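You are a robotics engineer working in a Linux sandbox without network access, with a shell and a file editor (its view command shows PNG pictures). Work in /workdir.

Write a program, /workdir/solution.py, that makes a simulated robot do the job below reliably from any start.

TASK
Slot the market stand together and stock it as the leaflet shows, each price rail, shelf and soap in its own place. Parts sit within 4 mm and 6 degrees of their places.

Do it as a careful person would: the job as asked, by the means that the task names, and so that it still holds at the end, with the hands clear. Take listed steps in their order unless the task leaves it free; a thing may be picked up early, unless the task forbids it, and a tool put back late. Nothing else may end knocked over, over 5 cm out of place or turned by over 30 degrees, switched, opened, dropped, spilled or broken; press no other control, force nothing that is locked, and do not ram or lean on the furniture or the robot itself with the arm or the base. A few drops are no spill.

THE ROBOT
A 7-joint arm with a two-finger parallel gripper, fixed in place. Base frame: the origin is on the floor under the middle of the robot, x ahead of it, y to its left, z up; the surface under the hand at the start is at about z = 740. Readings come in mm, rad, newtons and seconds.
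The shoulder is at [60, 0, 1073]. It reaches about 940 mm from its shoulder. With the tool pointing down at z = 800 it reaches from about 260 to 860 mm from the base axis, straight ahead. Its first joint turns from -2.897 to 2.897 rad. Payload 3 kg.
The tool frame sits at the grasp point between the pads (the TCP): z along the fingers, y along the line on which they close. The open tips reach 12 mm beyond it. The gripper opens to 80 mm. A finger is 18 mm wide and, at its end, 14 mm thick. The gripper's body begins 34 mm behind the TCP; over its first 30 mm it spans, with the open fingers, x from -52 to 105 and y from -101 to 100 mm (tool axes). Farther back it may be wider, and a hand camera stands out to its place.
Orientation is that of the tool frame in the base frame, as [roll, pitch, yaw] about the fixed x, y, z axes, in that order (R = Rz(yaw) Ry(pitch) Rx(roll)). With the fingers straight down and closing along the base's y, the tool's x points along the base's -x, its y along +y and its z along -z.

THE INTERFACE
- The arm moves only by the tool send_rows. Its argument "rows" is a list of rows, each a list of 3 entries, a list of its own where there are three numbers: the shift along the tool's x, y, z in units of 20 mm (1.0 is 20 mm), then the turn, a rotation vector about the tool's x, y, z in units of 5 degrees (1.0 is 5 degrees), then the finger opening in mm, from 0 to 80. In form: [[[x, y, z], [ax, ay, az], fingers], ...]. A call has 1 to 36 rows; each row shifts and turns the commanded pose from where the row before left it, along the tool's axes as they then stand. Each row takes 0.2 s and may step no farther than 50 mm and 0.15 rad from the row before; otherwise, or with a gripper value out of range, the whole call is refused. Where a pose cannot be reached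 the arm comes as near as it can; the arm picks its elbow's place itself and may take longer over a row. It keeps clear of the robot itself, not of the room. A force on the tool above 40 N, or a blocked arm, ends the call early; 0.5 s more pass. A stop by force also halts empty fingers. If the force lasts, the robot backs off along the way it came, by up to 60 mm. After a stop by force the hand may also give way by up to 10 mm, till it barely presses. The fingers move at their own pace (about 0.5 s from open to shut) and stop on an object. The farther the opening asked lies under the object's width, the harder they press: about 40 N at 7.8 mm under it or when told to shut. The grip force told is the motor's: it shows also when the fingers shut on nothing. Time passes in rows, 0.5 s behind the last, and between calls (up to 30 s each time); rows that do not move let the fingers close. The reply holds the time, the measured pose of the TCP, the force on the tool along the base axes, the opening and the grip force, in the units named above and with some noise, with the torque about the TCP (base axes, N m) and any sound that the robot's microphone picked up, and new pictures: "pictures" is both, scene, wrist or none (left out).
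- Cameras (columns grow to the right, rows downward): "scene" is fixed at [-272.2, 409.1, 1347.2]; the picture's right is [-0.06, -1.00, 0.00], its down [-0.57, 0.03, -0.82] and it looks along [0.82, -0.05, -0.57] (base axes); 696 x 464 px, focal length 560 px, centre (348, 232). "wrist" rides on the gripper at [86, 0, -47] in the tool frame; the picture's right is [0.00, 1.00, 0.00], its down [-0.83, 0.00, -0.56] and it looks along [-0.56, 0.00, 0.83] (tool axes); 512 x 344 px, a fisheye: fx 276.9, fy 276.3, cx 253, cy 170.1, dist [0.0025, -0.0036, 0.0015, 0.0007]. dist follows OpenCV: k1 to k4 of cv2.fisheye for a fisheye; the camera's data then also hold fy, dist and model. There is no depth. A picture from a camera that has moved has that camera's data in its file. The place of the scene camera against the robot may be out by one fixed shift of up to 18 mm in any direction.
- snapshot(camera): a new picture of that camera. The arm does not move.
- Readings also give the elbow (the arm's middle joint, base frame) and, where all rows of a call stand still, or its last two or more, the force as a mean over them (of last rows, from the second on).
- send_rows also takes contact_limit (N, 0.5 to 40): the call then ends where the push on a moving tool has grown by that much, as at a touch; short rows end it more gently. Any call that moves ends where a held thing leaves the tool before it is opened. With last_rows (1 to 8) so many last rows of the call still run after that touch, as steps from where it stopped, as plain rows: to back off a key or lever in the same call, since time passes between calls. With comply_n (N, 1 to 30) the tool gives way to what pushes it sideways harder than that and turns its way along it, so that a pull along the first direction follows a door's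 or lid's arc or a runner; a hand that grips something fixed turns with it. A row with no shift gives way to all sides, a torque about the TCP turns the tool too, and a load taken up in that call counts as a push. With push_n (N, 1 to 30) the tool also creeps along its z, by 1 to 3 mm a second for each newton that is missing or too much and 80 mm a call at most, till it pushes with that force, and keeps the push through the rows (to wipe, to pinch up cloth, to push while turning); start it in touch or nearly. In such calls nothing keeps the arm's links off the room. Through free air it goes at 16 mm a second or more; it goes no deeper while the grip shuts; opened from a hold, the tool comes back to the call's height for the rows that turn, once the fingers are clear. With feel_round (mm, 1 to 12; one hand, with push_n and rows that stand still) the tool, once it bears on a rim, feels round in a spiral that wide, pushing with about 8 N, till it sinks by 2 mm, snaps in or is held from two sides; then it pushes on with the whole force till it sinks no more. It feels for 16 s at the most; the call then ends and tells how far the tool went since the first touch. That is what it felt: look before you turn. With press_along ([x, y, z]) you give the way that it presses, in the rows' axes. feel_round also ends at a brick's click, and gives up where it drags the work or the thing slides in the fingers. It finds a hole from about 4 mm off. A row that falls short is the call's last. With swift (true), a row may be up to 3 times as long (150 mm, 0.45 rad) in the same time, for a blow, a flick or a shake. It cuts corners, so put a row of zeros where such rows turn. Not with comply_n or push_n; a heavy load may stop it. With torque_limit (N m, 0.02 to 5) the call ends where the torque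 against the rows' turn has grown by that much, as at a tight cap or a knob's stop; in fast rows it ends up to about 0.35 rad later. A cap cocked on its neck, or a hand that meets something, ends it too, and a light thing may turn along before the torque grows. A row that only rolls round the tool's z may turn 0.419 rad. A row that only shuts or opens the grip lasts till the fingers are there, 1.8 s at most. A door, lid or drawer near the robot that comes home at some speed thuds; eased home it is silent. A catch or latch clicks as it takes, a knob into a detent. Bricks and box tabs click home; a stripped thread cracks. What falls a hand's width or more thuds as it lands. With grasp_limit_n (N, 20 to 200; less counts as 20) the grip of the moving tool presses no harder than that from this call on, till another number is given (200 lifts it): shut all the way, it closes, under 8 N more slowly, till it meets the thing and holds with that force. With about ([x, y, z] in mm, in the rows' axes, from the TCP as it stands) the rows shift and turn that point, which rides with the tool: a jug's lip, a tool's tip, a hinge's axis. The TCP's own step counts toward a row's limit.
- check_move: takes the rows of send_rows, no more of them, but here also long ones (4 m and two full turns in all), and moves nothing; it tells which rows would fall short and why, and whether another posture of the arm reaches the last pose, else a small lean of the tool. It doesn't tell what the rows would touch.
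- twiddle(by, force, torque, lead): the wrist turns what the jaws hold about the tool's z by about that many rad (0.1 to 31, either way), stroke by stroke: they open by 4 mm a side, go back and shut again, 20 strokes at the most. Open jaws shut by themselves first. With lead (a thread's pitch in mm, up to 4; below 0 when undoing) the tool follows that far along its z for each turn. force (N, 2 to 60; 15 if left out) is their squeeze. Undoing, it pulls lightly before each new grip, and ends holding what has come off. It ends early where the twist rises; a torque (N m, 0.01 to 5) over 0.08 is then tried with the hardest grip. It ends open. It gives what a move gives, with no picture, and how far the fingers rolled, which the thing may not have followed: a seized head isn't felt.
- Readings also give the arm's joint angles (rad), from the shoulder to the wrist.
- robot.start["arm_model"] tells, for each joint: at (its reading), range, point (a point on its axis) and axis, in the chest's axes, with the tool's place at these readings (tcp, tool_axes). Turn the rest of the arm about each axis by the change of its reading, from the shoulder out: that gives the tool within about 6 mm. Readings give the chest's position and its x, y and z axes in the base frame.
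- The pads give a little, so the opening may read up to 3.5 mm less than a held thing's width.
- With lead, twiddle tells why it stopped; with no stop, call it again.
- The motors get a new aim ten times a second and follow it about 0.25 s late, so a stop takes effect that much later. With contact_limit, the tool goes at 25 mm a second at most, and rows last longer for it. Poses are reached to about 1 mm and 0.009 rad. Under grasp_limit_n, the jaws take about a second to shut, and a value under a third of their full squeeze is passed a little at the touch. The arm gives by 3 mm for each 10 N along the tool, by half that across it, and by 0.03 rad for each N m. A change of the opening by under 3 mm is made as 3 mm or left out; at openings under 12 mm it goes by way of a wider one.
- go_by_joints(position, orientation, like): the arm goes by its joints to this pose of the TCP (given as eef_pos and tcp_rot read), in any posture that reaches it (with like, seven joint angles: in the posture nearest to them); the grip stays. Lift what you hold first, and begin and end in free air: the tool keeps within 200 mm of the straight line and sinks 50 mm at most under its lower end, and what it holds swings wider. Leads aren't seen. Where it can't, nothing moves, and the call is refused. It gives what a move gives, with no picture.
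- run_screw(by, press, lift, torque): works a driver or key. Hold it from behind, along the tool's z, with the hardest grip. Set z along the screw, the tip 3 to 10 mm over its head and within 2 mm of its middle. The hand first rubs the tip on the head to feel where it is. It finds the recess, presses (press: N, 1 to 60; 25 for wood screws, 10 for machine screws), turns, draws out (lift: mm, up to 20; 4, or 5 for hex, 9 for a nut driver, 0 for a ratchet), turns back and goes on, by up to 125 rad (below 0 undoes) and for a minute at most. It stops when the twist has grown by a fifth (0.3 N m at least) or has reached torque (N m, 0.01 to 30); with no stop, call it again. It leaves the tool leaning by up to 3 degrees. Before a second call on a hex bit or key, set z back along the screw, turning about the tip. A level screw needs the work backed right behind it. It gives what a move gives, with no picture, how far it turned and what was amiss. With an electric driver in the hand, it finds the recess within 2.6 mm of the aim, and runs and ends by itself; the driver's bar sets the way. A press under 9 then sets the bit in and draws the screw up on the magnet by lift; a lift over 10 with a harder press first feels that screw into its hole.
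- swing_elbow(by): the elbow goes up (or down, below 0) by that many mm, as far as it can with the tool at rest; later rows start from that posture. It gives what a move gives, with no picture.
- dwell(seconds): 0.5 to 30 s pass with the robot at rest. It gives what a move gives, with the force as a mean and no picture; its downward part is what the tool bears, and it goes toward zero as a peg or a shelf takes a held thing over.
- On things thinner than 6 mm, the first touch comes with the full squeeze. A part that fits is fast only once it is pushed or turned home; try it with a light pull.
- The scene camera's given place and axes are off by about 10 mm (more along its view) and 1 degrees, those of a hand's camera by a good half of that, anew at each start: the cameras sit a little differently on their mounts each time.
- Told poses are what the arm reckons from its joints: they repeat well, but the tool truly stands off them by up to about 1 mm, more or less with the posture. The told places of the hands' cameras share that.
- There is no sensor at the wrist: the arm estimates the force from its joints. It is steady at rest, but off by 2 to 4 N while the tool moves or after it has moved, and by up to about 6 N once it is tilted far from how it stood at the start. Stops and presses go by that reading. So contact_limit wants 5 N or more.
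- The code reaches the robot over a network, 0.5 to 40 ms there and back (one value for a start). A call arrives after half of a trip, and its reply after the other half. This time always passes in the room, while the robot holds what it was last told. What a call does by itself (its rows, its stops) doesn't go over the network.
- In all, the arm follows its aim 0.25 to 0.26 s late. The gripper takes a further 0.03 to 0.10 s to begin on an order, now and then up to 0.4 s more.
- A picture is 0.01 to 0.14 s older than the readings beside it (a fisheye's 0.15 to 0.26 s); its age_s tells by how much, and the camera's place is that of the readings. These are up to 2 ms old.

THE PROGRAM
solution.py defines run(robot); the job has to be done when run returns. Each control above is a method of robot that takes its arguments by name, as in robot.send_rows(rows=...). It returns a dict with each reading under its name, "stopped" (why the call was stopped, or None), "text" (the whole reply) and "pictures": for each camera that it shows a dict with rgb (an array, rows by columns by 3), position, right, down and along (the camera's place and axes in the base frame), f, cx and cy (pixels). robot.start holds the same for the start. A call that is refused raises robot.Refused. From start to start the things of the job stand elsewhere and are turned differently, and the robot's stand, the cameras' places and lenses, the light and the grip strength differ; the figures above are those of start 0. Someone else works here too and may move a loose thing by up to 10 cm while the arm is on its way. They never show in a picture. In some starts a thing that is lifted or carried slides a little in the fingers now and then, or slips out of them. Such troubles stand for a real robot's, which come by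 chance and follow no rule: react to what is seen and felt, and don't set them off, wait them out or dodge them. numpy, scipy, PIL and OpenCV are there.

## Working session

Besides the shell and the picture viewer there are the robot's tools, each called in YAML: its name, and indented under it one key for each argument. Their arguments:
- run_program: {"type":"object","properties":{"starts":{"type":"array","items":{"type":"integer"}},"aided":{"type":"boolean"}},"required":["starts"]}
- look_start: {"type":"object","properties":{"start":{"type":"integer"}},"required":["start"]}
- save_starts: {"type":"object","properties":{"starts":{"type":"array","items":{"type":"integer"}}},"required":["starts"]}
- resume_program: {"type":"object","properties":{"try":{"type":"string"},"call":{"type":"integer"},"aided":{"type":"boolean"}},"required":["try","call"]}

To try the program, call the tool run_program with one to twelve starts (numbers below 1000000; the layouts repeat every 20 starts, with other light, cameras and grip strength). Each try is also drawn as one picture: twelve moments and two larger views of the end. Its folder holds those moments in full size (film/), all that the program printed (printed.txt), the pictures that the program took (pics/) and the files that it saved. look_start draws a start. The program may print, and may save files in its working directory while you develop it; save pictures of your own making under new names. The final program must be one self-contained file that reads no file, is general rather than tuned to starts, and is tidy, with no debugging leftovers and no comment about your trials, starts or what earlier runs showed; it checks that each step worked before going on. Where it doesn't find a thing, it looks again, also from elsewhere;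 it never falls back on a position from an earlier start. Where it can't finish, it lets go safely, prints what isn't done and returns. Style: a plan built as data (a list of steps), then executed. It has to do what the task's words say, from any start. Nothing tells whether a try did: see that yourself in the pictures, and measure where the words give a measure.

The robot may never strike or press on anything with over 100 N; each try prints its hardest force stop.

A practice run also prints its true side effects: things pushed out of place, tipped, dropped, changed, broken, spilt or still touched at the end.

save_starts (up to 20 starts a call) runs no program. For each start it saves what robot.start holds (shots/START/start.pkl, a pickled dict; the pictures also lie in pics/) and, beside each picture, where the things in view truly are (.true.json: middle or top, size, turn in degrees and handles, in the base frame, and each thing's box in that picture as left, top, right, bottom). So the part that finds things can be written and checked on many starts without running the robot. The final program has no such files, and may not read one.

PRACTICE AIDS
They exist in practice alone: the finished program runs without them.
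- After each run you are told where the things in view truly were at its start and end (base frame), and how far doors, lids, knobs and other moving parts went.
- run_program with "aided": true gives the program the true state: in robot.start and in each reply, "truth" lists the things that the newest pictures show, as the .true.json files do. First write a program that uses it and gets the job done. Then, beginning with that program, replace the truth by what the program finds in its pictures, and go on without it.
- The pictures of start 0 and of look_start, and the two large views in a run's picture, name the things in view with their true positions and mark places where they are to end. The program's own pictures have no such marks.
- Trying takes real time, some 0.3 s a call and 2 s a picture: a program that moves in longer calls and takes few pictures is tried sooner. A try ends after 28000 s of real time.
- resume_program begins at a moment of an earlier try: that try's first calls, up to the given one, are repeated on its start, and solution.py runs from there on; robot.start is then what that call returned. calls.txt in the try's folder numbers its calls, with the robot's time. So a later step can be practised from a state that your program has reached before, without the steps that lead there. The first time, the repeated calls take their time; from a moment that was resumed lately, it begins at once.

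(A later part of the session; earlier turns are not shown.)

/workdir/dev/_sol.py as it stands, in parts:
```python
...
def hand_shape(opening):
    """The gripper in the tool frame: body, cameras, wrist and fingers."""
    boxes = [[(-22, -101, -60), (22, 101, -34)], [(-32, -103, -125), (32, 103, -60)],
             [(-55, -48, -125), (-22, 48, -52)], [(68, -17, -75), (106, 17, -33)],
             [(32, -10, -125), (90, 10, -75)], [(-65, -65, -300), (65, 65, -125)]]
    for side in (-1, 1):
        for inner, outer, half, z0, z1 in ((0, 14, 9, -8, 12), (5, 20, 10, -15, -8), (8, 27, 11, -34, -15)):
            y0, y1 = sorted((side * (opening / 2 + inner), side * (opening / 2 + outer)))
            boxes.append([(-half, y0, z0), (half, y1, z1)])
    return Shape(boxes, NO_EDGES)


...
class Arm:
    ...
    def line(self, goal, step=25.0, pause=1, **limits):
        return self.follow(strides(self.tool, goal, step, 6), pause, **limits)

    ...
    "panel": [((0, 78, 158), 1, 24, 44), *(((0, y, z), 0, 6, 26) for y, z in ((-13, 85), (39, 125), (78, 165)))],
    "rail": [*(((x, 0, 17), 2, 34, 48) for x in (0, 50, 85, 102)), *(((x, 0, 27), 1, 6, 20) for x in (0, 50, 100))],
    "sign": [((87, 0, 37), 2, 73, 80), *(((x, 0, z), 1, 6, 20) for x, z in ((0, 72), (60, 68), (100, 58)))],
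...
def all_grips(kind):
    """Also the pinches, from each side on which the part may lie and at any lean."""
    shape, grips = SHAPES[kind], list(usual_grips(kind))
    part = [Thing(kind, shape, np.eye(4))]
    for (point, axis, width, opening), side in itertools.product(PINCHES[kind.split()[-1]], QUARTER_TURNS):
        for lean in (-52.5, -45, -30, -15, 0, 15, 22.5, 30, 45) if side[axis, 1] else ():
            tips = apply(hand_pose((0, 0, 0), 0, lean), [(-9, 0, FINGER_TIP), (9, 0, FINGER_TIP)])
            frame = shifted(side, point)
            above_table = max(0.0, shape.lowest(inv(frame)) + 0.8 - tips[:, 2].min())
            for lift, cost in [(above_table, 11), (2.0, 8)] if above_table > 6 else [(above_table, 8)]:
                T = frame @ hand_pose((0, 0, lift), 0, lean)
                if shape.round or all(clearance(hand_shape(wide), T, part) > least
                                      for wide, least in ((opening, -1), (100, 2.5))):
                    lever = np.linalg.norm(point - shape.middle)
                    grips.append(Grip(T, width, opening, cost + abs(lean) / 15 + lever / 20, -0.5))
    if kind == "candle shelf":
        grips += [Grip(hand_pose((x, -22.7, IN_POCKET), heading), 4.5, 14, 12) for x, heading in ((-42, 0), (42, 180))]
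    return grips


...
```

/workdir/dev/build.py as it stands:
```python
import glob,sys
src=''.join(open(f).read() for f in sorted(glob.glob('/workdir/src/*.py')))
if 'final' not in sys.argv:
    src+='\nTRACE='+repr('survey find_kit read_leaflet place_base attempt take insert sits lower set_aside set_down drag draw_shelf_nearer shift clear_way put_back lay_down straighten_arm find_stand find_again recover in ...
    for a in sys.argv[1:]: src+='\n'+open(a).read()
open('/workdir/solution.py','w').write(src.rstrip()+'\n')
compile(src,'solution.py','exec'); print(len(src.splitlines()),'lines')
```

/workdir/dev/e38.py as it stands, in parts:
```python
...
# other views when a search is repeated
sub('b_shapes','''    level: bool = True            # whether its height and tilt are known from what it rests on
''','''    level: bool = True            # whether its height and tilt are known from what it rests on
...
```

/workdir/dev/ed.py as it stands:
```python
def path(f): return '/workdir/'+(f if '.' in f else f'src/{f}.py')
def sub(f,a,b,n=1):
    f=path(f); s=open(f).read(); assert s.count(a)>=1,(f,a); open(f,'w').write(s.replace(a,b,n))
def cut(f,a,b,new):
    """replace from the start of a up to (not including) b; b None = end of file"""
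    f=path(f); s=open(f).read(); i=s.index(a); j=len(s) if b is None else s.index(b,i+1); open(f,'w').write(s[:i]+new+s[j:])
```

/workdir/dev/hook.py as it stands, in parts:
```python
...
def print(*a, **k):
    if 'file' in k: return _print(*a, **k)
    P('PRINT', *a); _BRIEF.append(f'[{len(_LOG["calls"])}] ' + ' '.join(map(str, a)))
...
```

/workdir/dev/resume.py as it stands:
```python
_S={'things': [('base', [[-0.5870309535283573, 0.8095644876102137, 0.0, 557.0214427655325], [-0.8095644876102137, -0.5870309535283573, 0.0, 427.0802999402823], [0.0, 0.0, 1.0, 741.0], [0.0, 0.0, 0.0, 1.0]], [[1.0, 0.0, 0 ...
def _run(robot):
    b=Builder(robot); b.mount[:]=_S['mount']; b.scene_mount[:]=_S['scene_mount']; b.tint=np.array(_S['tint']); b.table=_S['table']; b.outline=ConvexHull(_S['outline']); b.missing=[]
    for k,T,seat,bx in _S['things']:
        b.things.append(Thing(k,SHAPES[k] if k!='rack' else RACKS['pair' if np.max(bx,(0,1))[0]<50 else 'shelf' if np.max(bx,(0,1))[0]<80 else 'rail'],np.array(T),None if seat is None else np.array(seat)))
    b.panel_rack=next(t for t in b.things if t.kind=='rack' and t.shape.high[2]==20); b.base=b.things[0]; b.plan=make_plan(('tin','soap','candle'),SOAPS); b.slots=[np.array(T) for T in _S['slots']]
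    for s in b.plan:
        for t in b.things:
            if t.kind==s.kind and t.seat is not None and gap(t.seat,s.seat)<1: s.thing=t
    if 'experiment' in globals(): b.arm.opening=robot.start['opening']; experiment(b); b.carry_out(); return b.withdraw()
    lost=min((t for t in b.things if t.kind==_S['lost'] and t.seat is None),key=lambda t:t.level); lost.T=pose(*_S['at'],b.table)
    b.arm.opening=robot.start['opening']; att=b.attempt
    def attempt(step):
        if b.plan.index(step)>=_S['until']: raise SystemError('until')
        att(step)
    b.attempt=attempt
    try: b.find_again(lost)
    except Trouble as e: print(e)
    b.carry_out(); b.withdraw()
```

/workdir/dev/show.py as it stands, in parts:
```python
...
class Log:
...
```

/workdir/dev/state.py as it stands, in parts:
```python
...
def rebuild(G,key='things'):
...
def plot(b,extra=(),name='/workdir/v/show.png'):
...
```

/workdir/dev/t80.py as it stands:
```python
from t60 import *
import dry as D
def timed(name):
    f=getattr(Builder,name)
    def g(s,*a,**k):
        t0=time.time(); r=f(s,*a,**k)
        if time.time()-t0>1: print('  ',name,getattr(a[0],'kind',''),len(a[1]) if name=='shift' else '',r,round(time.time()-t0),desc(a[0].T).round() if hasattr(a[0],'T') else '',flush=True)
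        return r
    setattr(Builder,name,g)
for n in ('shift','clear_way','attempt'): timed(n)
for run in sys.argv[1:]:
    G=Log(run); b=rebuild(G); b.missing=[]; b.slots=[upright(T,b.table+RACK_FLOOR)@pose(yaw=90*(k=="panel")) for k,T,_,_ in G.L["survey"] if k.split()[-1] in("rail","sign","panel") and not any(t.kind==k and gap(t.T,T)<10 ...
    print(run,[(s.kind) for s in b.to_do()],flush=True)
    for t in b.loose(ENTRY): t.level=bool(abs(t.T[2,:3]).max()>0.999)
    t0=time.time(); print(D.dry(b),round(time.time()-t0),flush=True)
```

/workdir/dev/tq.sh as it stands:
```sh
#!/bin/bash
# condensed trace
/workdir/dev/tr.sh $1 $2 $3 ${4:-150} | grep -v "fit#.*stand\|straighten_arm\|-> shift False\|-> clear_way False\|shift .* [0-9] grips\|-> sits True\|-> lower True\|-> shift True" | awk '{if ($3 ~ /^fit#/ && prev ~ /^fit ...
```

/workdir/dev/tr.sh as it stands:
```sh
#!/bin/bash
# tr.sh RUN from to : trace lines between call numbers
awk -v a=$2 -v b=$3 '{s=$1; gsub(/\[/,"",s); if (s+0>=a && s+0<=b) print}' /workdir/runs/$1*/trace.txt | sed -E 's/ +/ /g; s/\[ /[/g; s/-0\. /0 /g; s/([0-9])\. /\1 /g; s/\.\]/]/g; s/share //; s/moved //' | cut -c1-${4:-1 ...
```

```bash
cd /workdir/dev; RUNS=$(ls -d ../runs/02[345]_start* | xargs -n1 basename | head -24); (timeout 560 python dry.py $RUNS > /tmp/dry_before.txt 2>&1 &) ; sleep 8; cat > e41.py <<'E'
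from ed import *
sub('b_shapes','''             [(-55, -48, -125), (-22, 48, -52)], [(68, -17, -75), (106, 17, -33)],
             [(32, -10, -125), (90, 10, -75)], [(-65, -65, -300), (65, 65, -125)]]''','''             [(-55, -48, -125), (-22, 48, -52)], [(-42, -40, -52), (-22, 40, -42)], [(68, -17, -75), (106, 17, -33)],
             [(32, -10, -125), (90, 10, -75)], [(-65, -65, -300), (65, 65, -125)]]''')
sub('g_grips','((opening, -1), (100, 2.5))','((opening, -1), (100, 5))')
sub('g_grips','''    "rail": [*(((x, 0, 17), 2, 34, 48) for x in (0, 50, 85, 102)), *(((x, 0, 27), 1, 6, 20) for x in (0, 50, 100))],''',
'''    "rail": [*(((x, 0, 17), 2, 34, 48) for x in (0, 50, 85, 102)), *(((x, 0, 27), 1, 6, 20) for x in (0, 45, 80, 100))],''')
E
python e41.py; cd ..; python dev/build.py; cd dev; timeout 540 python dry.py $RUNS > /tmp/dry_after.txt 2>&1; sleep 5; diff <(sed -E 's/ [0-9]+s left/ left/' /tmp/dry_before.txt) <(sed -E 's/ [0-9]+s left/ left/' /tmp/dry_after.txt) | cut -c1-420; wc -l /tmp/dry_*.txt; grep -c "left 0" /tmp/dry_after.txt
```

```text
2438 lines
1,26c1,6
< 023_start77 left 0 ppa128 | ppa128 | ASIDE sign(3,L0,r554)[685. 412. 760.   0.   0.  49.] | tra24 | sra24 | cra24 | tsh17 | DRAG soap shelf 66 | ssh17 | csh14 | ssi57 | cca27 | cca37 | gso30 | pso40 | bso40 | tti20 | tti20 | tti20
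< 023_start79 left 0 DRAG base 17 | ppa128 | ppa128 | ASIDE sign(6,L20,r677)[ 777.  457.  760.    0.    0. -128.] | tra24 | sra24 | cra24 | tsh17 | DRAG soap shelf 81 | ssh17 | csh14 | ssi58 | cca27 | cca27 | gso30 | pso40 | bso40 | tti20 | tti20 | tti20
< 023_start80 left 0 ASIDE candle(14,L22,r859)[240. 510. 739.   0.   0.   0.] | ppa128 | ppa128 | ASIDE sign(4,L0,r674)[842. 272. 759.   0.   0.  29.] | tra24 | sra24 | cra24 | tsh17 | ssh17 | csh14 | ssi57 | cca27 | cca27 | gso40 | pso40 | bso40 | tti20 | tti20 | tti20
< 023_start81 left 0 ppa128 | ASIDE candle(31,L52,r861)[825. 165. 740.   0.   0. -90.] | ppa128 | ASIDE sign(4,L0,r612)[765. 315. 760.   0.   0.  51.] | tra24 | sra24 | cra24 | tsh17 | ssh17 | csh14 | ssi57 | cca27 | cca27 | gso30 | pso40 | bso40 | tti20 | tti20 | tti20
< 023_start82 left 0 ppa128 | ppa128 | ASIDE sign(6,L20,r573)[ 622.  351.  760.    0.    0. -140.] | tra24 | sra24 | cra24 | tsh17 | ssh17 | csh14 | ssi72 | cca27 | cca27 | gso30 | pso40 | bso40 | tti20 | tti20 | tti20
< 023_start83 left 0 ppa128 | ppa128 | ASIDE sign(6,L20,r629)[ 825.  315.  740.    0.    0. -100.] | tra24 | sra24 | cra24 | tsh17 | ssh17 | csh14 | ssi58 | cca27 | cca27 | gso30 | pso40 | bso40 | tti20 | tti20 | tti20
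< 023_start84 left 0 ASIDE blue soap(11,L22,r722)[735. 150. 740.   0.   0.  60.] | ppa128 | ppa128 | ASIDE sign(4,L0,r572)[716. 344. 760.   0.   0.  56.] | tra24 | sra24 | cra24 | tsh17 | ssh17 | csh14 | ssi57 | cca27 | cca27 | gso30 | pso40 | bso40 | tti20 | tti20 | tti20
< 023_start85 left 0 ppa128 | ppa128 | ASIDE sign(4,L0,r616)[ 795.  150.  740.    0.    0. -100.] | tra24 | sra24 | cra24 | tsh17 | ssh17 | csh14 | ssi57 | cca27 | cca27 | gso40 | pso40 | bso40 | tti20 | tti20 | tti20
< 023_start86 left 0 ppa128 | ppa128 | ASIDE sign(4,L0,r590)[ 770.  194.  760.    0.    0. -156.] | tra24 | sra24 | cra24 | tsh17 | ssh17 | csh14 | ssi57 | cca27 | cca27 | gso40 | pso40 | bso40 | tti20 | tti20 | tti20
< 023_start87 left 0 DRAG base 57 | ppa128 | ppa128 | ASIDE sign(6,L20,r664)[ 870.  360.  740.    0.    0. -140.] | tra24 | sra24 | cra24 | tsh17 | DRAG soap shelf 76 | ssh17 | csh14 | ssi58 | cca27 | cca27 | gso30 | pso40 | bso40 | tti20 | tti20 | tti20
< 024_start77 left 0 ppa128 | ppa128 | ASIDE sign(3,L0,r554)[685. 412. 760.   0.   0.  49.] | tra24 | sra24 | cra24 | tsh17 | DRAG soap shelf 71 | ssh17 | csh14 | ssi57 | cca27 | cca37 | gso30 | pso40 | bso40 | tti20 | tti20 | tti20
< 024_start81 left 0 ppa128 | ASIDE candle(31,L60,r862)[210. 435. 740.   0.   0. 180.] | ppa128 | ASIDE sign(4,L0,r613)[765. 315. 760.   0.   0.  51.] | tra24 | sra24 | cra24 | tsh17 | ssh17 | csh14 | ssi57 | cca27 | cca27 | gso30 | pso40 | bso40 | tti20 | tti20 | tti20
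< 024_start83 left 0 ppa128 | ppa128 | ASIDE sign(6,L20,r629)[825. 315. 740.   0.   0.  80.] | tra24 | sra24 | cra24 | tsh17 | ssh17 | csh14 | ssi58 | cca27 | cca27 | gso30 | pso40 | bso40 | tti20 | tti20 | tti20
< 024_start88 left 0 ppa128 | ppa128 | ASIDE sign(4,L0,r618)[ 754.  391.  760.    0.    0. -137.] | tra24 | sra24 | cra24 | tsh17 | ssh17 | csh14 | ssi57 | cca27 | cca27 | gso40 | pso40 | bso40 | tti20 | tti20 | tti20
< 024_start89 left 0 ppa128 | ppa128 | ASIDE sign(3,L0,r556)[729. 271. 761.   0.   0.  29.] | tra24 | sra24 | cra24 | tsh17 | ssh17 | csh14 | ssi57 | cca27 | cca27 | gso30 | pso40 | bso40 | tti20 | tti20 | tti20
< 024_start90 left 0 DRAG base 12 | ppa128 | ppa128 | ASIDE sign(4,L0,r654)[ 834. -250.  760.    0.    0.   21.] | tra24 | sra24 | cra24 | tsh17 | DRAG soap shelf 66 | ssh17 | csh14 | ssi57 | cca27 | cca27 | gso30 | pso40 | bso40 | tti20 | tti20 | tti20
< /workdir/dev/_sol.py:2121: UserWarning: Gimbal lock detected. Setting third angle to zero since it is not possible to uniquely determine all angles.
<   self.set_down(move.end)
< 024_start91 left 0 ppa128 | ppa128 | ASIDE sign(18,L35,r616)[797. 443. 856. 152.  90.   0.] | FIND | tra24 | sra24 | cra24 | tsh17 | DRAG soap shelf 56 | ssh17 | csh14 | ssi72 | cca27 | cca27 | gso30 | pso40 | bso40 | tti20 | tti20 | tti20
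< 024_start92 left 0 ppa128 | ppa128 | ASIDE sign(3,L0,r567)[730. 235. 761.   0.   0.  47.] | tra24 | sra24 | cra24 | tsh17 | ssh17 | csh14 | ssi57 | cca27 | cca27 | gso30 | pso40 | bso40 | tti20 | tti20 | tti20
< 024_start93 left 0 ppa128 | ppa128 | ASIDE sign(6,L20,r694)[ 803.  429.  760.    0.    0. -116.] | ASIDE soap rail(13,L0,r664)[715. 228. 744.   0.   0. 136.] | tra24 | sra24 | cra24 | tsh17 | ssh17 | csh14 | ssi58 | cca27 | cca27 | gso30 | pso40 | bso40 | tti20 | tti20 | tti20
< 024_start98 left 0 ASIDE pink soap(4,L15,r552)[ 600.  -15.  740.    0.    0. -120.] | DRAG base 32 | ppa128 | ppa128 | ASIDE sign(5,L0,r728)[ 787. -406.  760.    0.    0.  -28.] | tra24 | sra24 | cra24 | tsh17 | DRAG soap shelf 36 | ssh17 | csh14 | ssi57 | cca27 | cca27 | gso30 | pso40 | bso40 | tti20 | tti20 | tti20
< 025_start100 left 0 ASIDE candle(15,L30,r861)[ 495.  300.  740.    0.    0. -105.] | ppa128 | ppa128 | ASIDE sign(5,L0,r675)[843. 273. 760.   0.   0.  29.] | tra24 | sra24 | cra24 | tsh17 | ssh17 | csh14 | ssi57 | cca27 | cca37 | gso40 | pso40 | bso40 | tti20 | tti20 | tti20
< 025_start101 left 0 ppa128 | ASIDE candle(31,L52,r861)[825. 165. 740.   0.   0.  90.] | ppa128 | ASIDE sign(4,L0,r613)[766. 314. 760.   0.   0.  51.] | tra24 | sra24 | cra24 | tsh17 | ssh17 | csh14 | ssi57 | cca27 | cca27 | gso30 | pso40 | bso40 | tti20 | tti20 | tti20
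< 025_start102 left 0 ppa128 | ppa128 | ASIDE sign(6,L20,r574)[623. 352. 760.   0.   0.  40.] | tra24 | sra24 | cra24 | tsh17 | ssh17 | csh14 | ssi58 | cca27 | cca27 | gso30 | pso40 | bso40 | tti20 | tti20 | tti20
< 025_start103 left 0 ppa128 | ppa128 | ASIDE sign(6,L20,r628)[825. 315. 740.   0.   0.  80.] | tra24 | sra24 | cra24 | tsh17 | ssh17 | csh14 | ssi58 | cca27 | cca27 | gso30 | pso40 | bso40 | tti20 | tti20 | tti20
---
> 023_start77 left 5 ppa128 | ppa128 | ASIDE sign(3,L0,r554)[685. 412. 760.   0.   0.  49.] | tra24 | sra24 | cra24 | tsh17 | DRAG soap shelf 66 | ssh17 | csh14 | ssi57 | cca27 | cca37 | gso30 | FIND | FAIL the pink soap can't be reached
> 023_start79 left 5 DRAG base 17 | ppa128 | ppa128 | ASIDE sign(6,L20,r677)[ 777.  457.  760.    0.    0. -128.] | tra24 | sra24 | cra24 | tsh17 | DRAG soap shelf 81 | ssh17 | csh14 | ssi58 | cca27 | cca27 | gso30 | FIND | FAIL the pink soap can't be reached
> 023_start80 left 5 ASIDE candle(14,L22,r859)[240. 510. 739.   0.   0.   0.] | ppa128 | ppa128 | ASIDE sign(4,L0,r674)[842. 272. 759.   0.   0.  29.] | tra24 | sra24 | cra24 | tsh17 | ssh17 | csh14 | ssi57 | cca27 | cca27 | gso40 | FIND | FAIL the pink soap can't be reached
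> 023_start81 left 4 ppa128 | ASIDE candle(31,L52,r861)[825. 165. 740.   0.   0. -90.] | ppa128 | ASIDE sign(4,L0,r612)[765. 315. 760.   0.   0.  51.] | tra24 | sra24 | cra24 | tsh17 | ssh17 | csh14 | ssi57 | cca27 | cca27 | gso30 | pso32pink soap(44,L60,r421) | FIND | FAIL the blue soap can't be reached
> 023_start82 left 5 ppa128 | ppa128 | ASIDE sign(6,L20,r573)[ 622.  351.  760.    0.    0. -140.] | tra24 | sra24 | cra24 | tsh17 | ssh17 | csh14 | ssi72 | cca27 | cca27 | gso30 | FIND | FAIL the pink soap can't be reached
> 023_start83 left 4 ppa128 | ppa128 | ASIDE sign(6,L20,r629)[ 825.  315.  740.    0.    0. -100.] | tra24 | sra24 | cra24 | tsh17 | ssh17 | csh14 | ssi58 | cca27 | cca27 | gso30 | ASIDE tin(5,L15,r635)[210. 585. 740.   0.   0.  30.] | pso32pink soap(42,L60,r620) | FIND | FAIL the blue soap can't be reached
   6 /tmp/dry_after.txt
  26 /tmp/dry_before.txt
  32 total
0xargs: basename: terminated by signal 13
```

```bash
cd /workdir/dev; python - <<'E'
from ed import *
sub('b_shapes',''' [(-42, -40, -52), (-22, 40, -42)],''','')
sub('g_grips','((opening, -1), (100, 5))','((opening, -1), (100, 8))')
sub('g_grips','''*(((x, 0, 27), 1, 6, 20) for x in (0, 45, 80, 100))],''','''*(((x, 0, 27), 1, 6, 20) for x in (0, 50, 80, 100))],''')
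sub('g_grips','''for x in (0, 50, 85, 102)), *(((x, 0, 27)''','''for x in (0, 50, 85, 102)),\n             *(((x, 0, 27)''')
E
cd ..; python dev/build.py; cd dev; python - <<'E'
from state import *
for k in ('tin rail','sign','panel','tin shelf','candle shelf','green soap'): print(k,len(all_grips(k)))
E
(timeout 500 python t80.py 027_start121 027_start116 > /tmp/a.txt 2>&1 &  timeout 500 python t80.py 027_start123 > /tmp/b.txt 2>&1; wait); grep -h "^\[" /tmp/a.txt /tmp/b.txt | cut -c1-250
```

```text
2439 lines
tin rail 284
sign 119
panel 64
tin shelf 200
candle shelf 202
green soap 252
['ASIDE soap rail(36,L45,r634)[690. 262. 857.  51. -90.   0.]', 'ASIDE soap rail(22,L45,r683)[640.  87. 745.   0.   0. -45.]', 'sra24', 'cra24', 'tsh17', 'ssh17', 'csh14', 'ssi57', 'cca27', 'cca27', 'gso30', 'pso40', 'bso40', 'tti20', 'tti20', 'tti20
['ASIDE sign(22,L22,r500)[871.  30. 857. -53. -90.   0.]', 'ssi72', 'cca27', 'cca27', 'gso40', 'pso40', 'bso40', 'tti20', 'tti20', 'tti20'] 12
['ASIDE candle rail(31,L55,r645)[619. 162. 856. -39. -90.   0.]', 'ASIDE candle rail(20,L60,r582)[647. 224. 744.   0.   0. 141.]', 'cra24', 'tsh17', 'ssh17', 'csh14', 'ssi58', 'cca27', 'cca27', 'gso30', 'pso40', 'bso40', 'tti20', 'tti20', 'tti20'] 17
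```

```bash
cd /workdir/runs; for r in 022_start71 024_start91 026_start111 022_start73 024_start93 026_start113; do echo $r; grep "set_down" $r/trace.txt | head -3 | sed -E 's/ +/ /g' | cut -c1-100; done; cd ../dev; python - <<'E'
from state import *
G=Log('024_start91'); b=rebuild(G,'survey'); plot(b)
E
```

```text
022_start71
[176 318s] set_down [796.6 444.9 856.7 151.4 90. 0. ]
024_start91
[124 207s] set_down [797.3 443.8 856.2 151.7 90. 0. ]
026_start111
[124 209s] set_down [797.3 443.9 856.2 28.4 -90. 0. ]
022_start73
[126 207s] set_down [804. 427.5 761.1 0. 0. 64.3]
[446 628s] set_down [526. 271.9 741.6 0. -0. 28.5]
024_start93
[183 295s] set_down [ 802.9 428.9 760.5 0. 0. -115.7]
[218 339s] set_down [600. 90. 740.5 0. 0. 140. ]
026_start113
[124 200s] set_down [804. 429.3 760.3 0. 0. 64.5]
[321 488s] set_down [671.3 180. 753.3 0. 0. 136.3]
```

View /workdir/v/show.png

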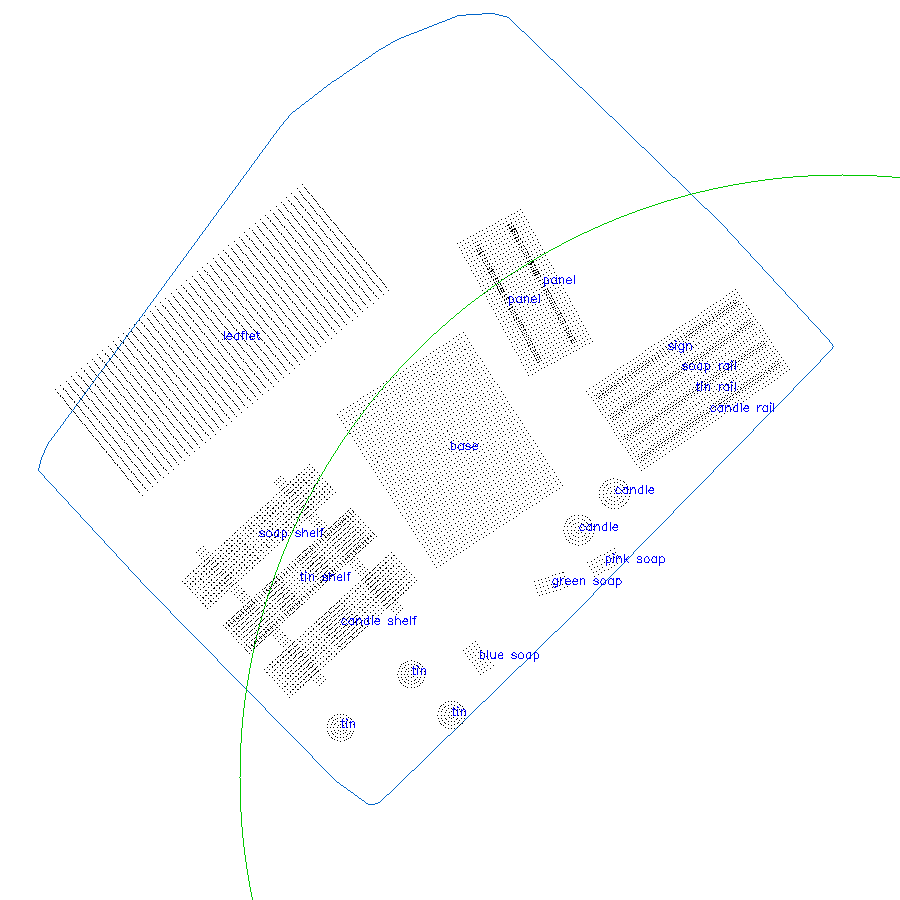

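```bash
cd /workdir/dev; python mkresume.py 027_start121 'soap rail' 588 350 4 && cd .. && python dev/build.py dev/resume.py
```

```text
2460 lines
```

resume_program:
  try: "027_start121"
  call: 463

```text
start 121: the program ran to its end; ended at 1126 s after 144 calls; force stops 0; side effects: none; picture: runs/029_start121/film.png
truly, at the start (base frame, mm): stand base middle [557.0, 427.0, 750.0], turned -126.0 degrees; stepped side panel middle [711.0, 289.0, 839.0], turned -39.0 degrees; stepped side panel middle [751.0, 256.0, 839.0], turned -39.0 degrees; price rail middle [616.0, 65.0, 761.0], turned -45.0 degrees; price rail middle [640.0, 88.0, 761.0], turned -45.0 degrees; price rail middle [593.0, 41.0, 761.0], turned -45.0 degrees; arched sign middle [663.0, 111.0, 784.0], turned -45.0 degrees; tin shelf middle [321.0, 562.0, 758.0], turned -39.0 degrees; soap shelf middle [371.0, 624.0, 758.0], turned -39.0 degrees; candle shelf middle [271.0, 500.0, 758.0], turned -39.0 degrees; balm tin middle [131.0, 515.0, 751.0], turned -102.0 degrees; guest soap middle [253.0, 348.0, 763.0], turned -53.0 degrees; balm tin middle [468.0, 258.0, 751.0], turned -133.0 degrees; guest soap middle [437.0, 189.0, 763.0], turned -174.0 degrees; balm tin middle [195.0, 658.0, 751.0], turned -34.0 degrees; guest soap middle [377.0, 294.0, 763.0], turned -49.0 degrees
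truly, at the end (base frame, mm): stand base middle [557.0, 427.0, 750.0], turned -126.0 degrees; stepped side panel middle [501.0, 349.0, 840.0], turned -126.0 degrees; stepped side panel middle [614.0, 504.0, 840.0], turned -126.0 degrees; price rail middle [492.0, 475.0, 779.0], turned 54.0 degrees; price rail middle [534.0, 444.0, 819.0], turned -126.0 degrees; price rail middle [591.0, 39.0, 761.0], turned -45.0 degrees; arched sign middle [766.0, 315.0, 800.0], turned -129.0 degrees; tin shelf middle [321.0, 562.0, 758.0], turned -39.0 degrees; soap shelf middle [371.0, 624.0, 758.0], turned -39.0 degrees; candle shelf middle [271.0, 500.0, 758.0], turned -39.0 degrees; balm tin middle [131.0, 515.0, 751.0], turned -102.0 degrees; guest soap middle [253.0, 348.0, 763.0], turned -53.0 degrees; balm tin middle [468.0, 258.0, 751.0], turned -133.0 degrees; guest soap middle [437.0, 189.0, 763.0], turned -174.0 degrees; balm tin middle [195.0, 658.0, 751.0], turned -34.0 degrees; guest soap middle [377.0, 294.0, 763.0], turned -49.0 degrees
st recent call last):
  File "solution.py", line 2433, in run
    try: _run(_Proxy(robot))
         ~~~~^^^^^^^^^^^^^^^
  File "solution.py", line 2460, in _run
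    b.carry_out(); b.withdraw()
    ~~~~~~~~~~~^^
  File "solution.py", line 2301, in carry_out
    self.attempt(step)
    ~~~~~~~~~~~~^^^^^^
  File "solution.py", line 2455, in attempt
    if b.plan.index(step)>=_S['until']: raise SystemError('until')
                                        ^^^^^^^^^^^^^^^^^^^^^^^^^^
SystemError: until

done 4/17 calls 144 pics 27 real 311s cpu 35s mem 804
```

```bash
cd /workdir/dev; cat > mkmulti.py <<'E'
"""python mkmulti.py 'RUN|kind|x|y|until|time' ... -> resume.py that picks its state by the robot's time"""
import sys,subprocess
S={}
for a in sys.argv[1:]:
    run,kind,x,y,until,t=a.split('|'); subprocess.run(['python','mkresume.py',run,kind,x,y,until],check=True)
    src=open('resume.py').read(); line=src.split('\n')[1]; S[float(t)]=line[3:]
body=src.split('\n',2)[2].replace("def _run(robot):\n","def _run(robot):\n    _S=_ALL[min(_ALL,key=lambda t:abs(t-robot.start['time_s']))]\n")
body=body.replace("raise SystemError('until')","b.to_do=lambda:[]; b.check_all=lambda:None; return")
open('resume.py','w').write('\n_ALL={'+','.join(f'{t}:{s}' for t,s in S.items())+'}\n'+body)
E
python mkmulti.py '027_start123|candle rail|535|436|5|952' '027_start116|sign|478|273|9|1359' '027_start115|tin|391|427|99|2165' && cd .. && python dev/build.py dev/resume.py
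```

```text
2461 lines
```

resume_program:
  try: "027_start123"
  call: 448

```text
start 123: the program ran to its end; ended at 1274 s after 176 calls; force stops 0; side effects: none; picture: runs/030_start123/film.png
truly, at the start (base frame, mm): stand base middle [499.0, 488.0, 750.0], turned 40.0 degrees; stepped side panel middle [664.0, 409.0, 839.0], turned -38.0 degrees; stepped side panel middle [705.0, 377.0, 839.0], turned -38.0 degrees; price rail middle [607.0, 172.0, 761.0], turned -39.0 degrees; price rail middle [628.0, 198.0, 761.0], turned -39.0 degrees; price rail middle [587.0, 147.0, 761.0], turned -39.0 degrees; arched sign middle [649.0, 224.0, 784.0], turned -39.0 degrees; tin shelf middle [310.0, 695.0, 758.0], turned -45.0 degrees; soap shelf middle [366.0, 752.0, 758.0], turned -45.0 degrees; candle shelf middle [254.0, 638.0, 758.0], turned -45.0 degrees; balm tin middle [260.0, 453.0, 751.0], turned 82.0 degrees; guest soap middle [351.0, 343.0, 763.0], turned -15.0 degrees; balm tin middle [78.0, 635.0, 751.0], turned -163.0 degrees; guest soap middle [146.0, 614.0, 763.0], turned -78.0 degrees; balm tin middle [201.0, 523.0, 751.0], turned -160.0 degrees; guest soap middle [302.0, 402.0, 763.0], turned -24.0 degrees
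truly, at the end (base frame, mm): stand base middle [500.0, 488.0, 750.0], turned 40.0 degrees; stepped side panel middle [575.0, 549.0, 840.0], turned 40.0 degrees; stepped side panel middle [426.0, 427.0, 840.0], turned 40.0 degrees; price rail middle [552.0, 426.0, 779.0], turned -141.0 degrees; price rail middle [519.0, 466.0, 819.0], turned -141.0 degrees; price rail middle [486.0, 505.0, 859.0], turned 39.0 degrees; arched sign middle [826.0, 315.0, 780.0], turned -100.0 degrees; tin shelf middle [310.0, 695.0, 758.0], turned -45.0 degrees; soap shelf middle [366.0, 752.0, 758.0], turned -45.0 degrees; candle shelf middle [254.0, 638.0, 758.0], turned -45.0 degrees; balm tin middle [260.0, 453.0, 751.0], turned 82.0 degrees; guest soap middle [351.0, 343.0, 763.0], turned -15.0 degrees; balm tin middle [78.0, 635.0, 751.0], turned -163.0 degrees; guest soap middle [146.0, 614.0, 763.0], turned -78.0 degrees; balm tin middle [201.0, 523.0, 751.0], turned -160.0 degrees; guest soap middle [302.0, 402.0, 763.0], turned -24.0 degrees
[93] candle rail: the candle rail isn't where it was
done 5/17 calls 176 pics 34 real 316s cpu 56s mem 653
```

resume_program:
  try: "027_start116"
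  call: 779

```text
start 116: the program ran to its end; ended at 1911 s after 237 calls; force stops 0; side effects: none; picture: runs/031_start116/film.png
truly, at the start (base frame, mm): stand base middle [696.0, 331.0, 750.0], turned -46.0 degrees; stepped side panel middle [882.0, 243.0, 839.0], turned -49.0 degrees; stepped side panel middle [916.0, 203.0, 839.0], turned -49.0 degrees; price rail middle [794.0, 21.0, 761.0], turned -53.0 degrees; price rail middle [821.0, 41.0, 761.0], turned -53.0 degrees; price rail middle [768.0, 1.0, 761.0], turned -53.0 degrees; arched sign middle [847.0, 61.0, 784.0], turned -53.0 degrees; tin shelf middle [491.0, 565.0, 758.0], turned -44.0 degrees; soap shelf middle [546.0, 622.0, 758.0], turned -44.0 degrees; candle shelf middle [435.0, 507.0, 758.0], turned -44.0 degrees; balm tin middle [464.0, 227.0, 751.0], turned 29.0 degrees; guest soap middle [622.0, 182.0, 763.0], turned -152.0 degrees; balm tin middle [301.0, 413.0, 751.0], turned -162.0 degrees; guest soap middle [454.0, 314.0, 763.0], turned 111.0 degrees; balm tin middle [395.0, 376.0, 751.0], turned 71.0 degrees; guest soap middle [542.0, 233.0, 763.0], turned -84.0 degrees
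truly, at the end (base frame, mm): stand base middle [699.0, 330.0, 750.0], turned -45.0 degrees; stepped side panel middle [632.0, 399.0, 840.0], turned -45.0 degrees; stepped side panel middle [767.0, 262.0, 840.0], turned -45.0 degrees; price rail middle [642.0, 274.0, 779.0], turned 135.0 degrees; price rail middle [679.0, 310.0, 819.0], turned 135.0 degrees; price rail middle [715.0, 347.0, 859.0], turned -45.0 degrees; arched sign middle [478.0, 251.0, 765.0], turned -136.0 degrees; tin shelf middle [653.0, 285.0, 800.0], turned -45.0 degrees; soap shelf middle [690.0, 322.0, 840.0], turned -45.0 degrees; candle shelf middle [727.0, 358.0, 880.0], turned -45.0 degrees; guest soap middle [622.0, 182.0, 763.0], turned -152.0 degrees; balm tin middle [301.0, 413.0, 751.0], turned -162.0 degrees; guest soap middle [410.0, 286.0, 750.0], turned 115.0 degrees; balm tin middle [389.0, 376.0, 751.0], turned 64.0 degrees; guest soap middle [549.0, 310.0, 750.0], turned 44.0 degrees; votive candle middle [557.0, 140.0, 762.0], turned 72.0 degrees
[31] sign: the fingers met something on their way to the sign
[59] sign: the fingers missed the sign
[93] sign: the sign isn't where it was
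[113] sign: the fingers missed the sign
[141] sign: the sign isn't where it was
[160] sign: the sign can't be reached
Traceback (most recent call last):
  File "solution.py", line 2433, in run
    try: _run(_Proxy(robot))
         ~~~~^^^^^^^^^^^^^^^
  File "solution.py", line 2461, in _run
    b.carry_out(); b.withdraw()
    ~~~~~~~~~~~^^
  File "solution.py", line 2296, in carry_out
    raise Trouble(f"the {step.kind} can't be put in place")
<run_path>.Trouble: the sign can't be put in place

done 8/17 calls 237 pics 60 real 503s cpu 206s mem 921
```

resume_program:
  try: "027_start115"
  call: 1162

```text
start 115: the program ran to its end; ended at 2467 s after 139 calls; force stops 0; side effects: none; picture: runs/032_start115/film.png
truly, at the start (base frame, mm): stand base middle [619.0, 481.0, 750.0], turned -44.0 degrees; stepped side panel middle [770.0, 322.0, 839.0], turned -72.0 degrees; stepped side panel middle [787.0, 273.0, 839.0], turned -72.0 degrees; price rail middle [637.0, 102.0, 761.0], turned -45.0 degrees; price rail middle [660.0, 126.0, 761.0], turned -45.0 degrees; price rail middle [614.0, 79.0, 761.0], turned -45.0 degrees; arched sign middle [684.0, 149.0, 784.0], turned -45.0 degrees; tin shelf middle [390.0, 639.0, 758.0], turned -42.0 degrees; soap shelf middle [444.0, 698.0, 758.0], turned -42.0 degrees; candle shelf middle [336.0, 579.0, 758.0], turned -42.0 degrees; balm tin middle [202.0, 524.0, 751.0], turned -56.0 degrees; guest soap middle [421.0, 443.0, 763.0], turned -9.0 degrees; balm tin middle [476.0, 370.0, 751.0], turned 175.0 degrees; guest soap middle [269.0, 744.0, 763.0], turned 114.0 degrees; balm tin middle [372.0, 394.0, 751.0], turned -104.0 degrees; guest soap middle [305.0, 424.0, 763.0], turned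 111.0 degrees
truly, at the end (base frame, mm): stand base middle [609.0, 466.0, 750.0], turned -40.0 degrees; stepped side panel middle [682.0, 404.0, 840.0], turned -40.0 degrees; stepped side panel middle [536.0, 528.0, 840.0], turned -40.0 degrees; price rail middle [557.0, 404.0, 779.0], turned -40.0 degrees; price rail middle [591.0, 444.0, 819.0], turned -40.0 degrees; price rail middle [624.0, 483.0, 859.0], turned -40.0 degrees; arched sign middle [660.0, 525.0, 941.0], turned 140.0 degrees; tin shelf middle [568.0, 417.0, 800.0], turned -40.0 degrees; soap shelf middle [601.0, 456.0, 840.0], turned -40.0 degrees; candle shelf middle [635.0, 495.0, 880.0], turned -40.0 degrees; balm tin middle [614.0, 379.0, 811.0], turned -56.0 degrees; guest soap middle [557.0, 495.0, 863.0], turned -40.0 degrees; balm tin middle [522.0, 456.0, 811.0], turned 179.0 degrees; guest soap middle [601.0, 457.0, 863.0], turned 140.0 degrees; balm tin middle [567.0, 416.0, 811.0], turned -114.0 degrees; guest soap middle [648.0, 418.0, 863.0], turned 140.0 degrees

done 17/17 calls 139 pics 31 real 345s cpu 128s mem 451
```

```bash
cd /workdir/dev; ./tq.sh 031_start116 0 165 170 | grep -v "attempt\|recover\|clear_way\|shift" | cut -c1-150; python show.py 031_start116 s=1 c=3 v3 v4 v5 v6 v7 v12
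```

```text
[0  find_again sign
[11  fit#0 sign [v0,v1,v2] 0.94 n 690 [-0.1 0.1 0 0 -0.1 0.1]
[20  fit#3 sign [v3,v4,v5] 0.88 n 687 [0 0 0 0 0 0]
[20  take sign 22.4 grip[87 -2 37 90 0 30] [491.1 281 758.3 -82.4 -6.9 175.4]->[870.8 30.5 857.9 -145.9 -89.9 93.3]
[26  fit#9 sign [v3,v4,v5,v6] 0.88 n 788 [0.1 0.2 0.3 0 -0.1 0.1]
[29  fit#10 sign [v3,v4,v5,v6,v7] 0.88 n 891 [0 0.1 0 0.1 0 0 ]
[31  feel TOUCH end-goal [-2 1.9 5.6] F [-0.9, -1.7, 0.2]
[31  PRINT sign: the fingers met something on their way to the sign
[32  take sign 24.7 grip[87 -13 37 90 0 45] [490.9 280.7 758.5 -82.3 -7 175.6]->[870.8 30.5 857.9 -145.9 -89.9 93.3]
[45  fit#11 sign [v8,v9,v10] 0.92 n 622 [-0.1 -0.1 0 -0.3 0 -0.1]
[48  fit#12 sign [v8,v9,v10,v11] 0.93 n 753 [0.2 0.1 0.1 0.1 0 0 ]
[50  feel free end-goal [-0.2 1 0.7] F [1.5, -0.6, 0.3]
[56  grip (0, 200) -> 0.0 23.6 F [0.4, -0.5, -1.0]
[59  PRINT sign: the fingers missed the sign
[60  take sign 28.4 grip[87 -2 37 90 0 30] [490.8 280.7 758.8 -82.5 -7 175.5]->[870.8 30.5 857.9 -145.9 -89.9 93.3]
[73  fit#13 sign [v12,v13,v14] 0.31 n 190 [-6.8 5.8 1.2 -5.3 0.7 10.2]
[73  find_again sign
[84  fit#14 sign [v15,v16,v17] 1.00 n 687 [0 0 0 0.1 0 0 ]
[93  fit#17 sign [v18,v19,v20] 0.92 n 657 [0 0 0 0 0 0]
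[93  PRINT sign: the sign isn't where it was
[94  take sign 31.5 grip[87 -12 37 -90 0 -157] [487.9 274.7 765.9 -90 -0.2 -171.3]->[848.9 -49.1 857.5 34 -90 -86.4]
[99  fit#22 sign [v18,v19,v20,v21] 0.90 n 890 [0 0 0.9 0.1 -0.5 0 ]
[102  fit#23 sign [v18,v19,v20,v21,v22] 0.90 n 1100 [0 0.1 -0.1 0.1 0 0 ]
[104  feel free end-goal [-0.6 0.2 1 ] F [-0.4, -0.5, 0.5]
[110  grip (0, 200) -> 0.0 22.2 F [1.7, -0.8, 0.0]
[113  PRINT sign: the fingers missed the sign
[114  take sign 35.6 grip[87 -2 37 -90 0 -157] [487.8 274.6 766.6 -89.9 -0.7 -171.2]->[848.9 -49.1 857.5 34 -90 -86.4]
[121  fit#24 sign [v23] 0.26 n 68 [-7.1 -3.5 -0.1 0 0 -3.1]
[121  find_again sign
[132  fit#25 sign [v24,v25,v26] 0.96 n 656 [0 0 0 0.1 0 0 ]
[141  fit#28 sign [v27,v28,v29] 0.86 n 610 [0 0 0 0 0 0]
[141  PRINT sign: the sign isn't where it was
[142  find_again sign
[151  fit#34 sign [v30,v31,v32] 0.99 n 666 [0 0 0 -0.9 -0.1 0 ]
[160  fit#37 sign [v33,v34,v35] 0.84 n 593 [0 0 0 0 0 -0]
[160  PRINT sign: the sign can't be reached
[161  find_again sign
File  line 2433, in run
try: 
~~~~^^^^^^^^^^^^^^^ 
File  line 2461, in _run
b.carry_out(); 
~~~~~~~~~~~^^ 
File  line 2296, in carry_out
raise  {step.kind} can't be put in place")
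<run_path>.Trouble:  sign can't be put in place
 
```

View /workdir/v/show.png

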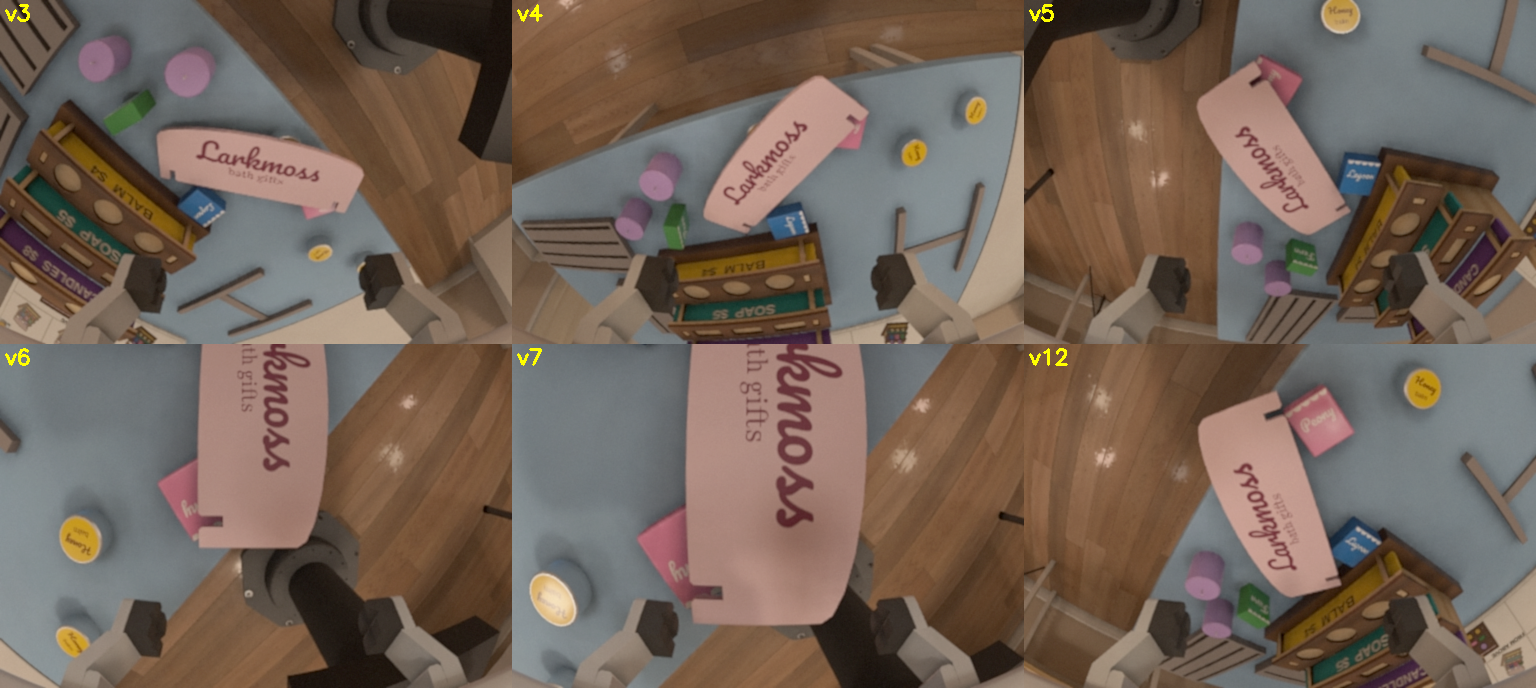

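```bash
cd /workdir; cp -r src dev/src_033; python dev/build.py final; awk 'length>120' solution.py | wc -l; python -m pyflakes solution.py 2>&1 | head; python - <<'E'
import ast,re,collections
s=open('/workdir/solution.py').read(); t=ast.parse(s)
names=[n.name for n in ast.walk(t) if isinstance(n,(ast.FunctionDef,ast.ClassDef))]
names+=[x.id for n in t.body if isinstance(n,ast.Assign) for tg in n.targets for x in ast.walk(tg) if isinstance(x,ast.Name)]
names+=[a.asname or a.name for n in t.body if isinstance(n,(ast.Import,ast.ImportFrom)) for a in n.names]
print([n for n in set(names) if len(re.findall(r'\b'+re.escape(n)+r'\b',s))<2])
E
head -30 solution.py; cp solution.py dev/final_033.py
```

```text
2332 lines
0
python3.13: No module named pyflakes
['run', '__post_init__']
"""Slot the market stand together and stock it as its leaflet shows.

The hand camera is calibrated on the stand's base, every part is found by its colour and
measured by fitting its edges, and a plan of steps (part, seat) is carried out.  Each part
is measured again in the hand just above its seat, felt home, and checked by eye.
Lengths are in mm; a pose is a 4 x 4 matrix; a part's origin is the middle of its underside.
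"""
import copy
import itertools
from contextlib import suppress
from dataclasses import dataclass, field, replace
from functools import cache, cached_property

import cv2
import numpy as np
from scipy.ndimage import map_coordinates, maximum_filter1d
from scipy.spatial import ConvexHull, cKDTree
from scipy.spatial.transform import Rotation

# ---------------------------------------------------------------- poses

UP = np.array([0.0, 0.0, 1.0])
QUARTER_TURNS = [np.diag([0, 0, 0, 1.0]) + np.pad(R.round(), (0, 1)) for R in Rotation.create_group("O").as_matrix()]


def pose(x=0.0, y=0.0, z=0.0, yaw=0.0, pitch=0.0, roll=0.0):
    """A pose from a place and angles in degrees."""
    T = np.eye(4)
    T[:3, :3] = Rotation.from_euler("xyz", [roll, pitch, yaw], degrees=True).as_matrix()
    T[:3, 3] = x, y, z
```

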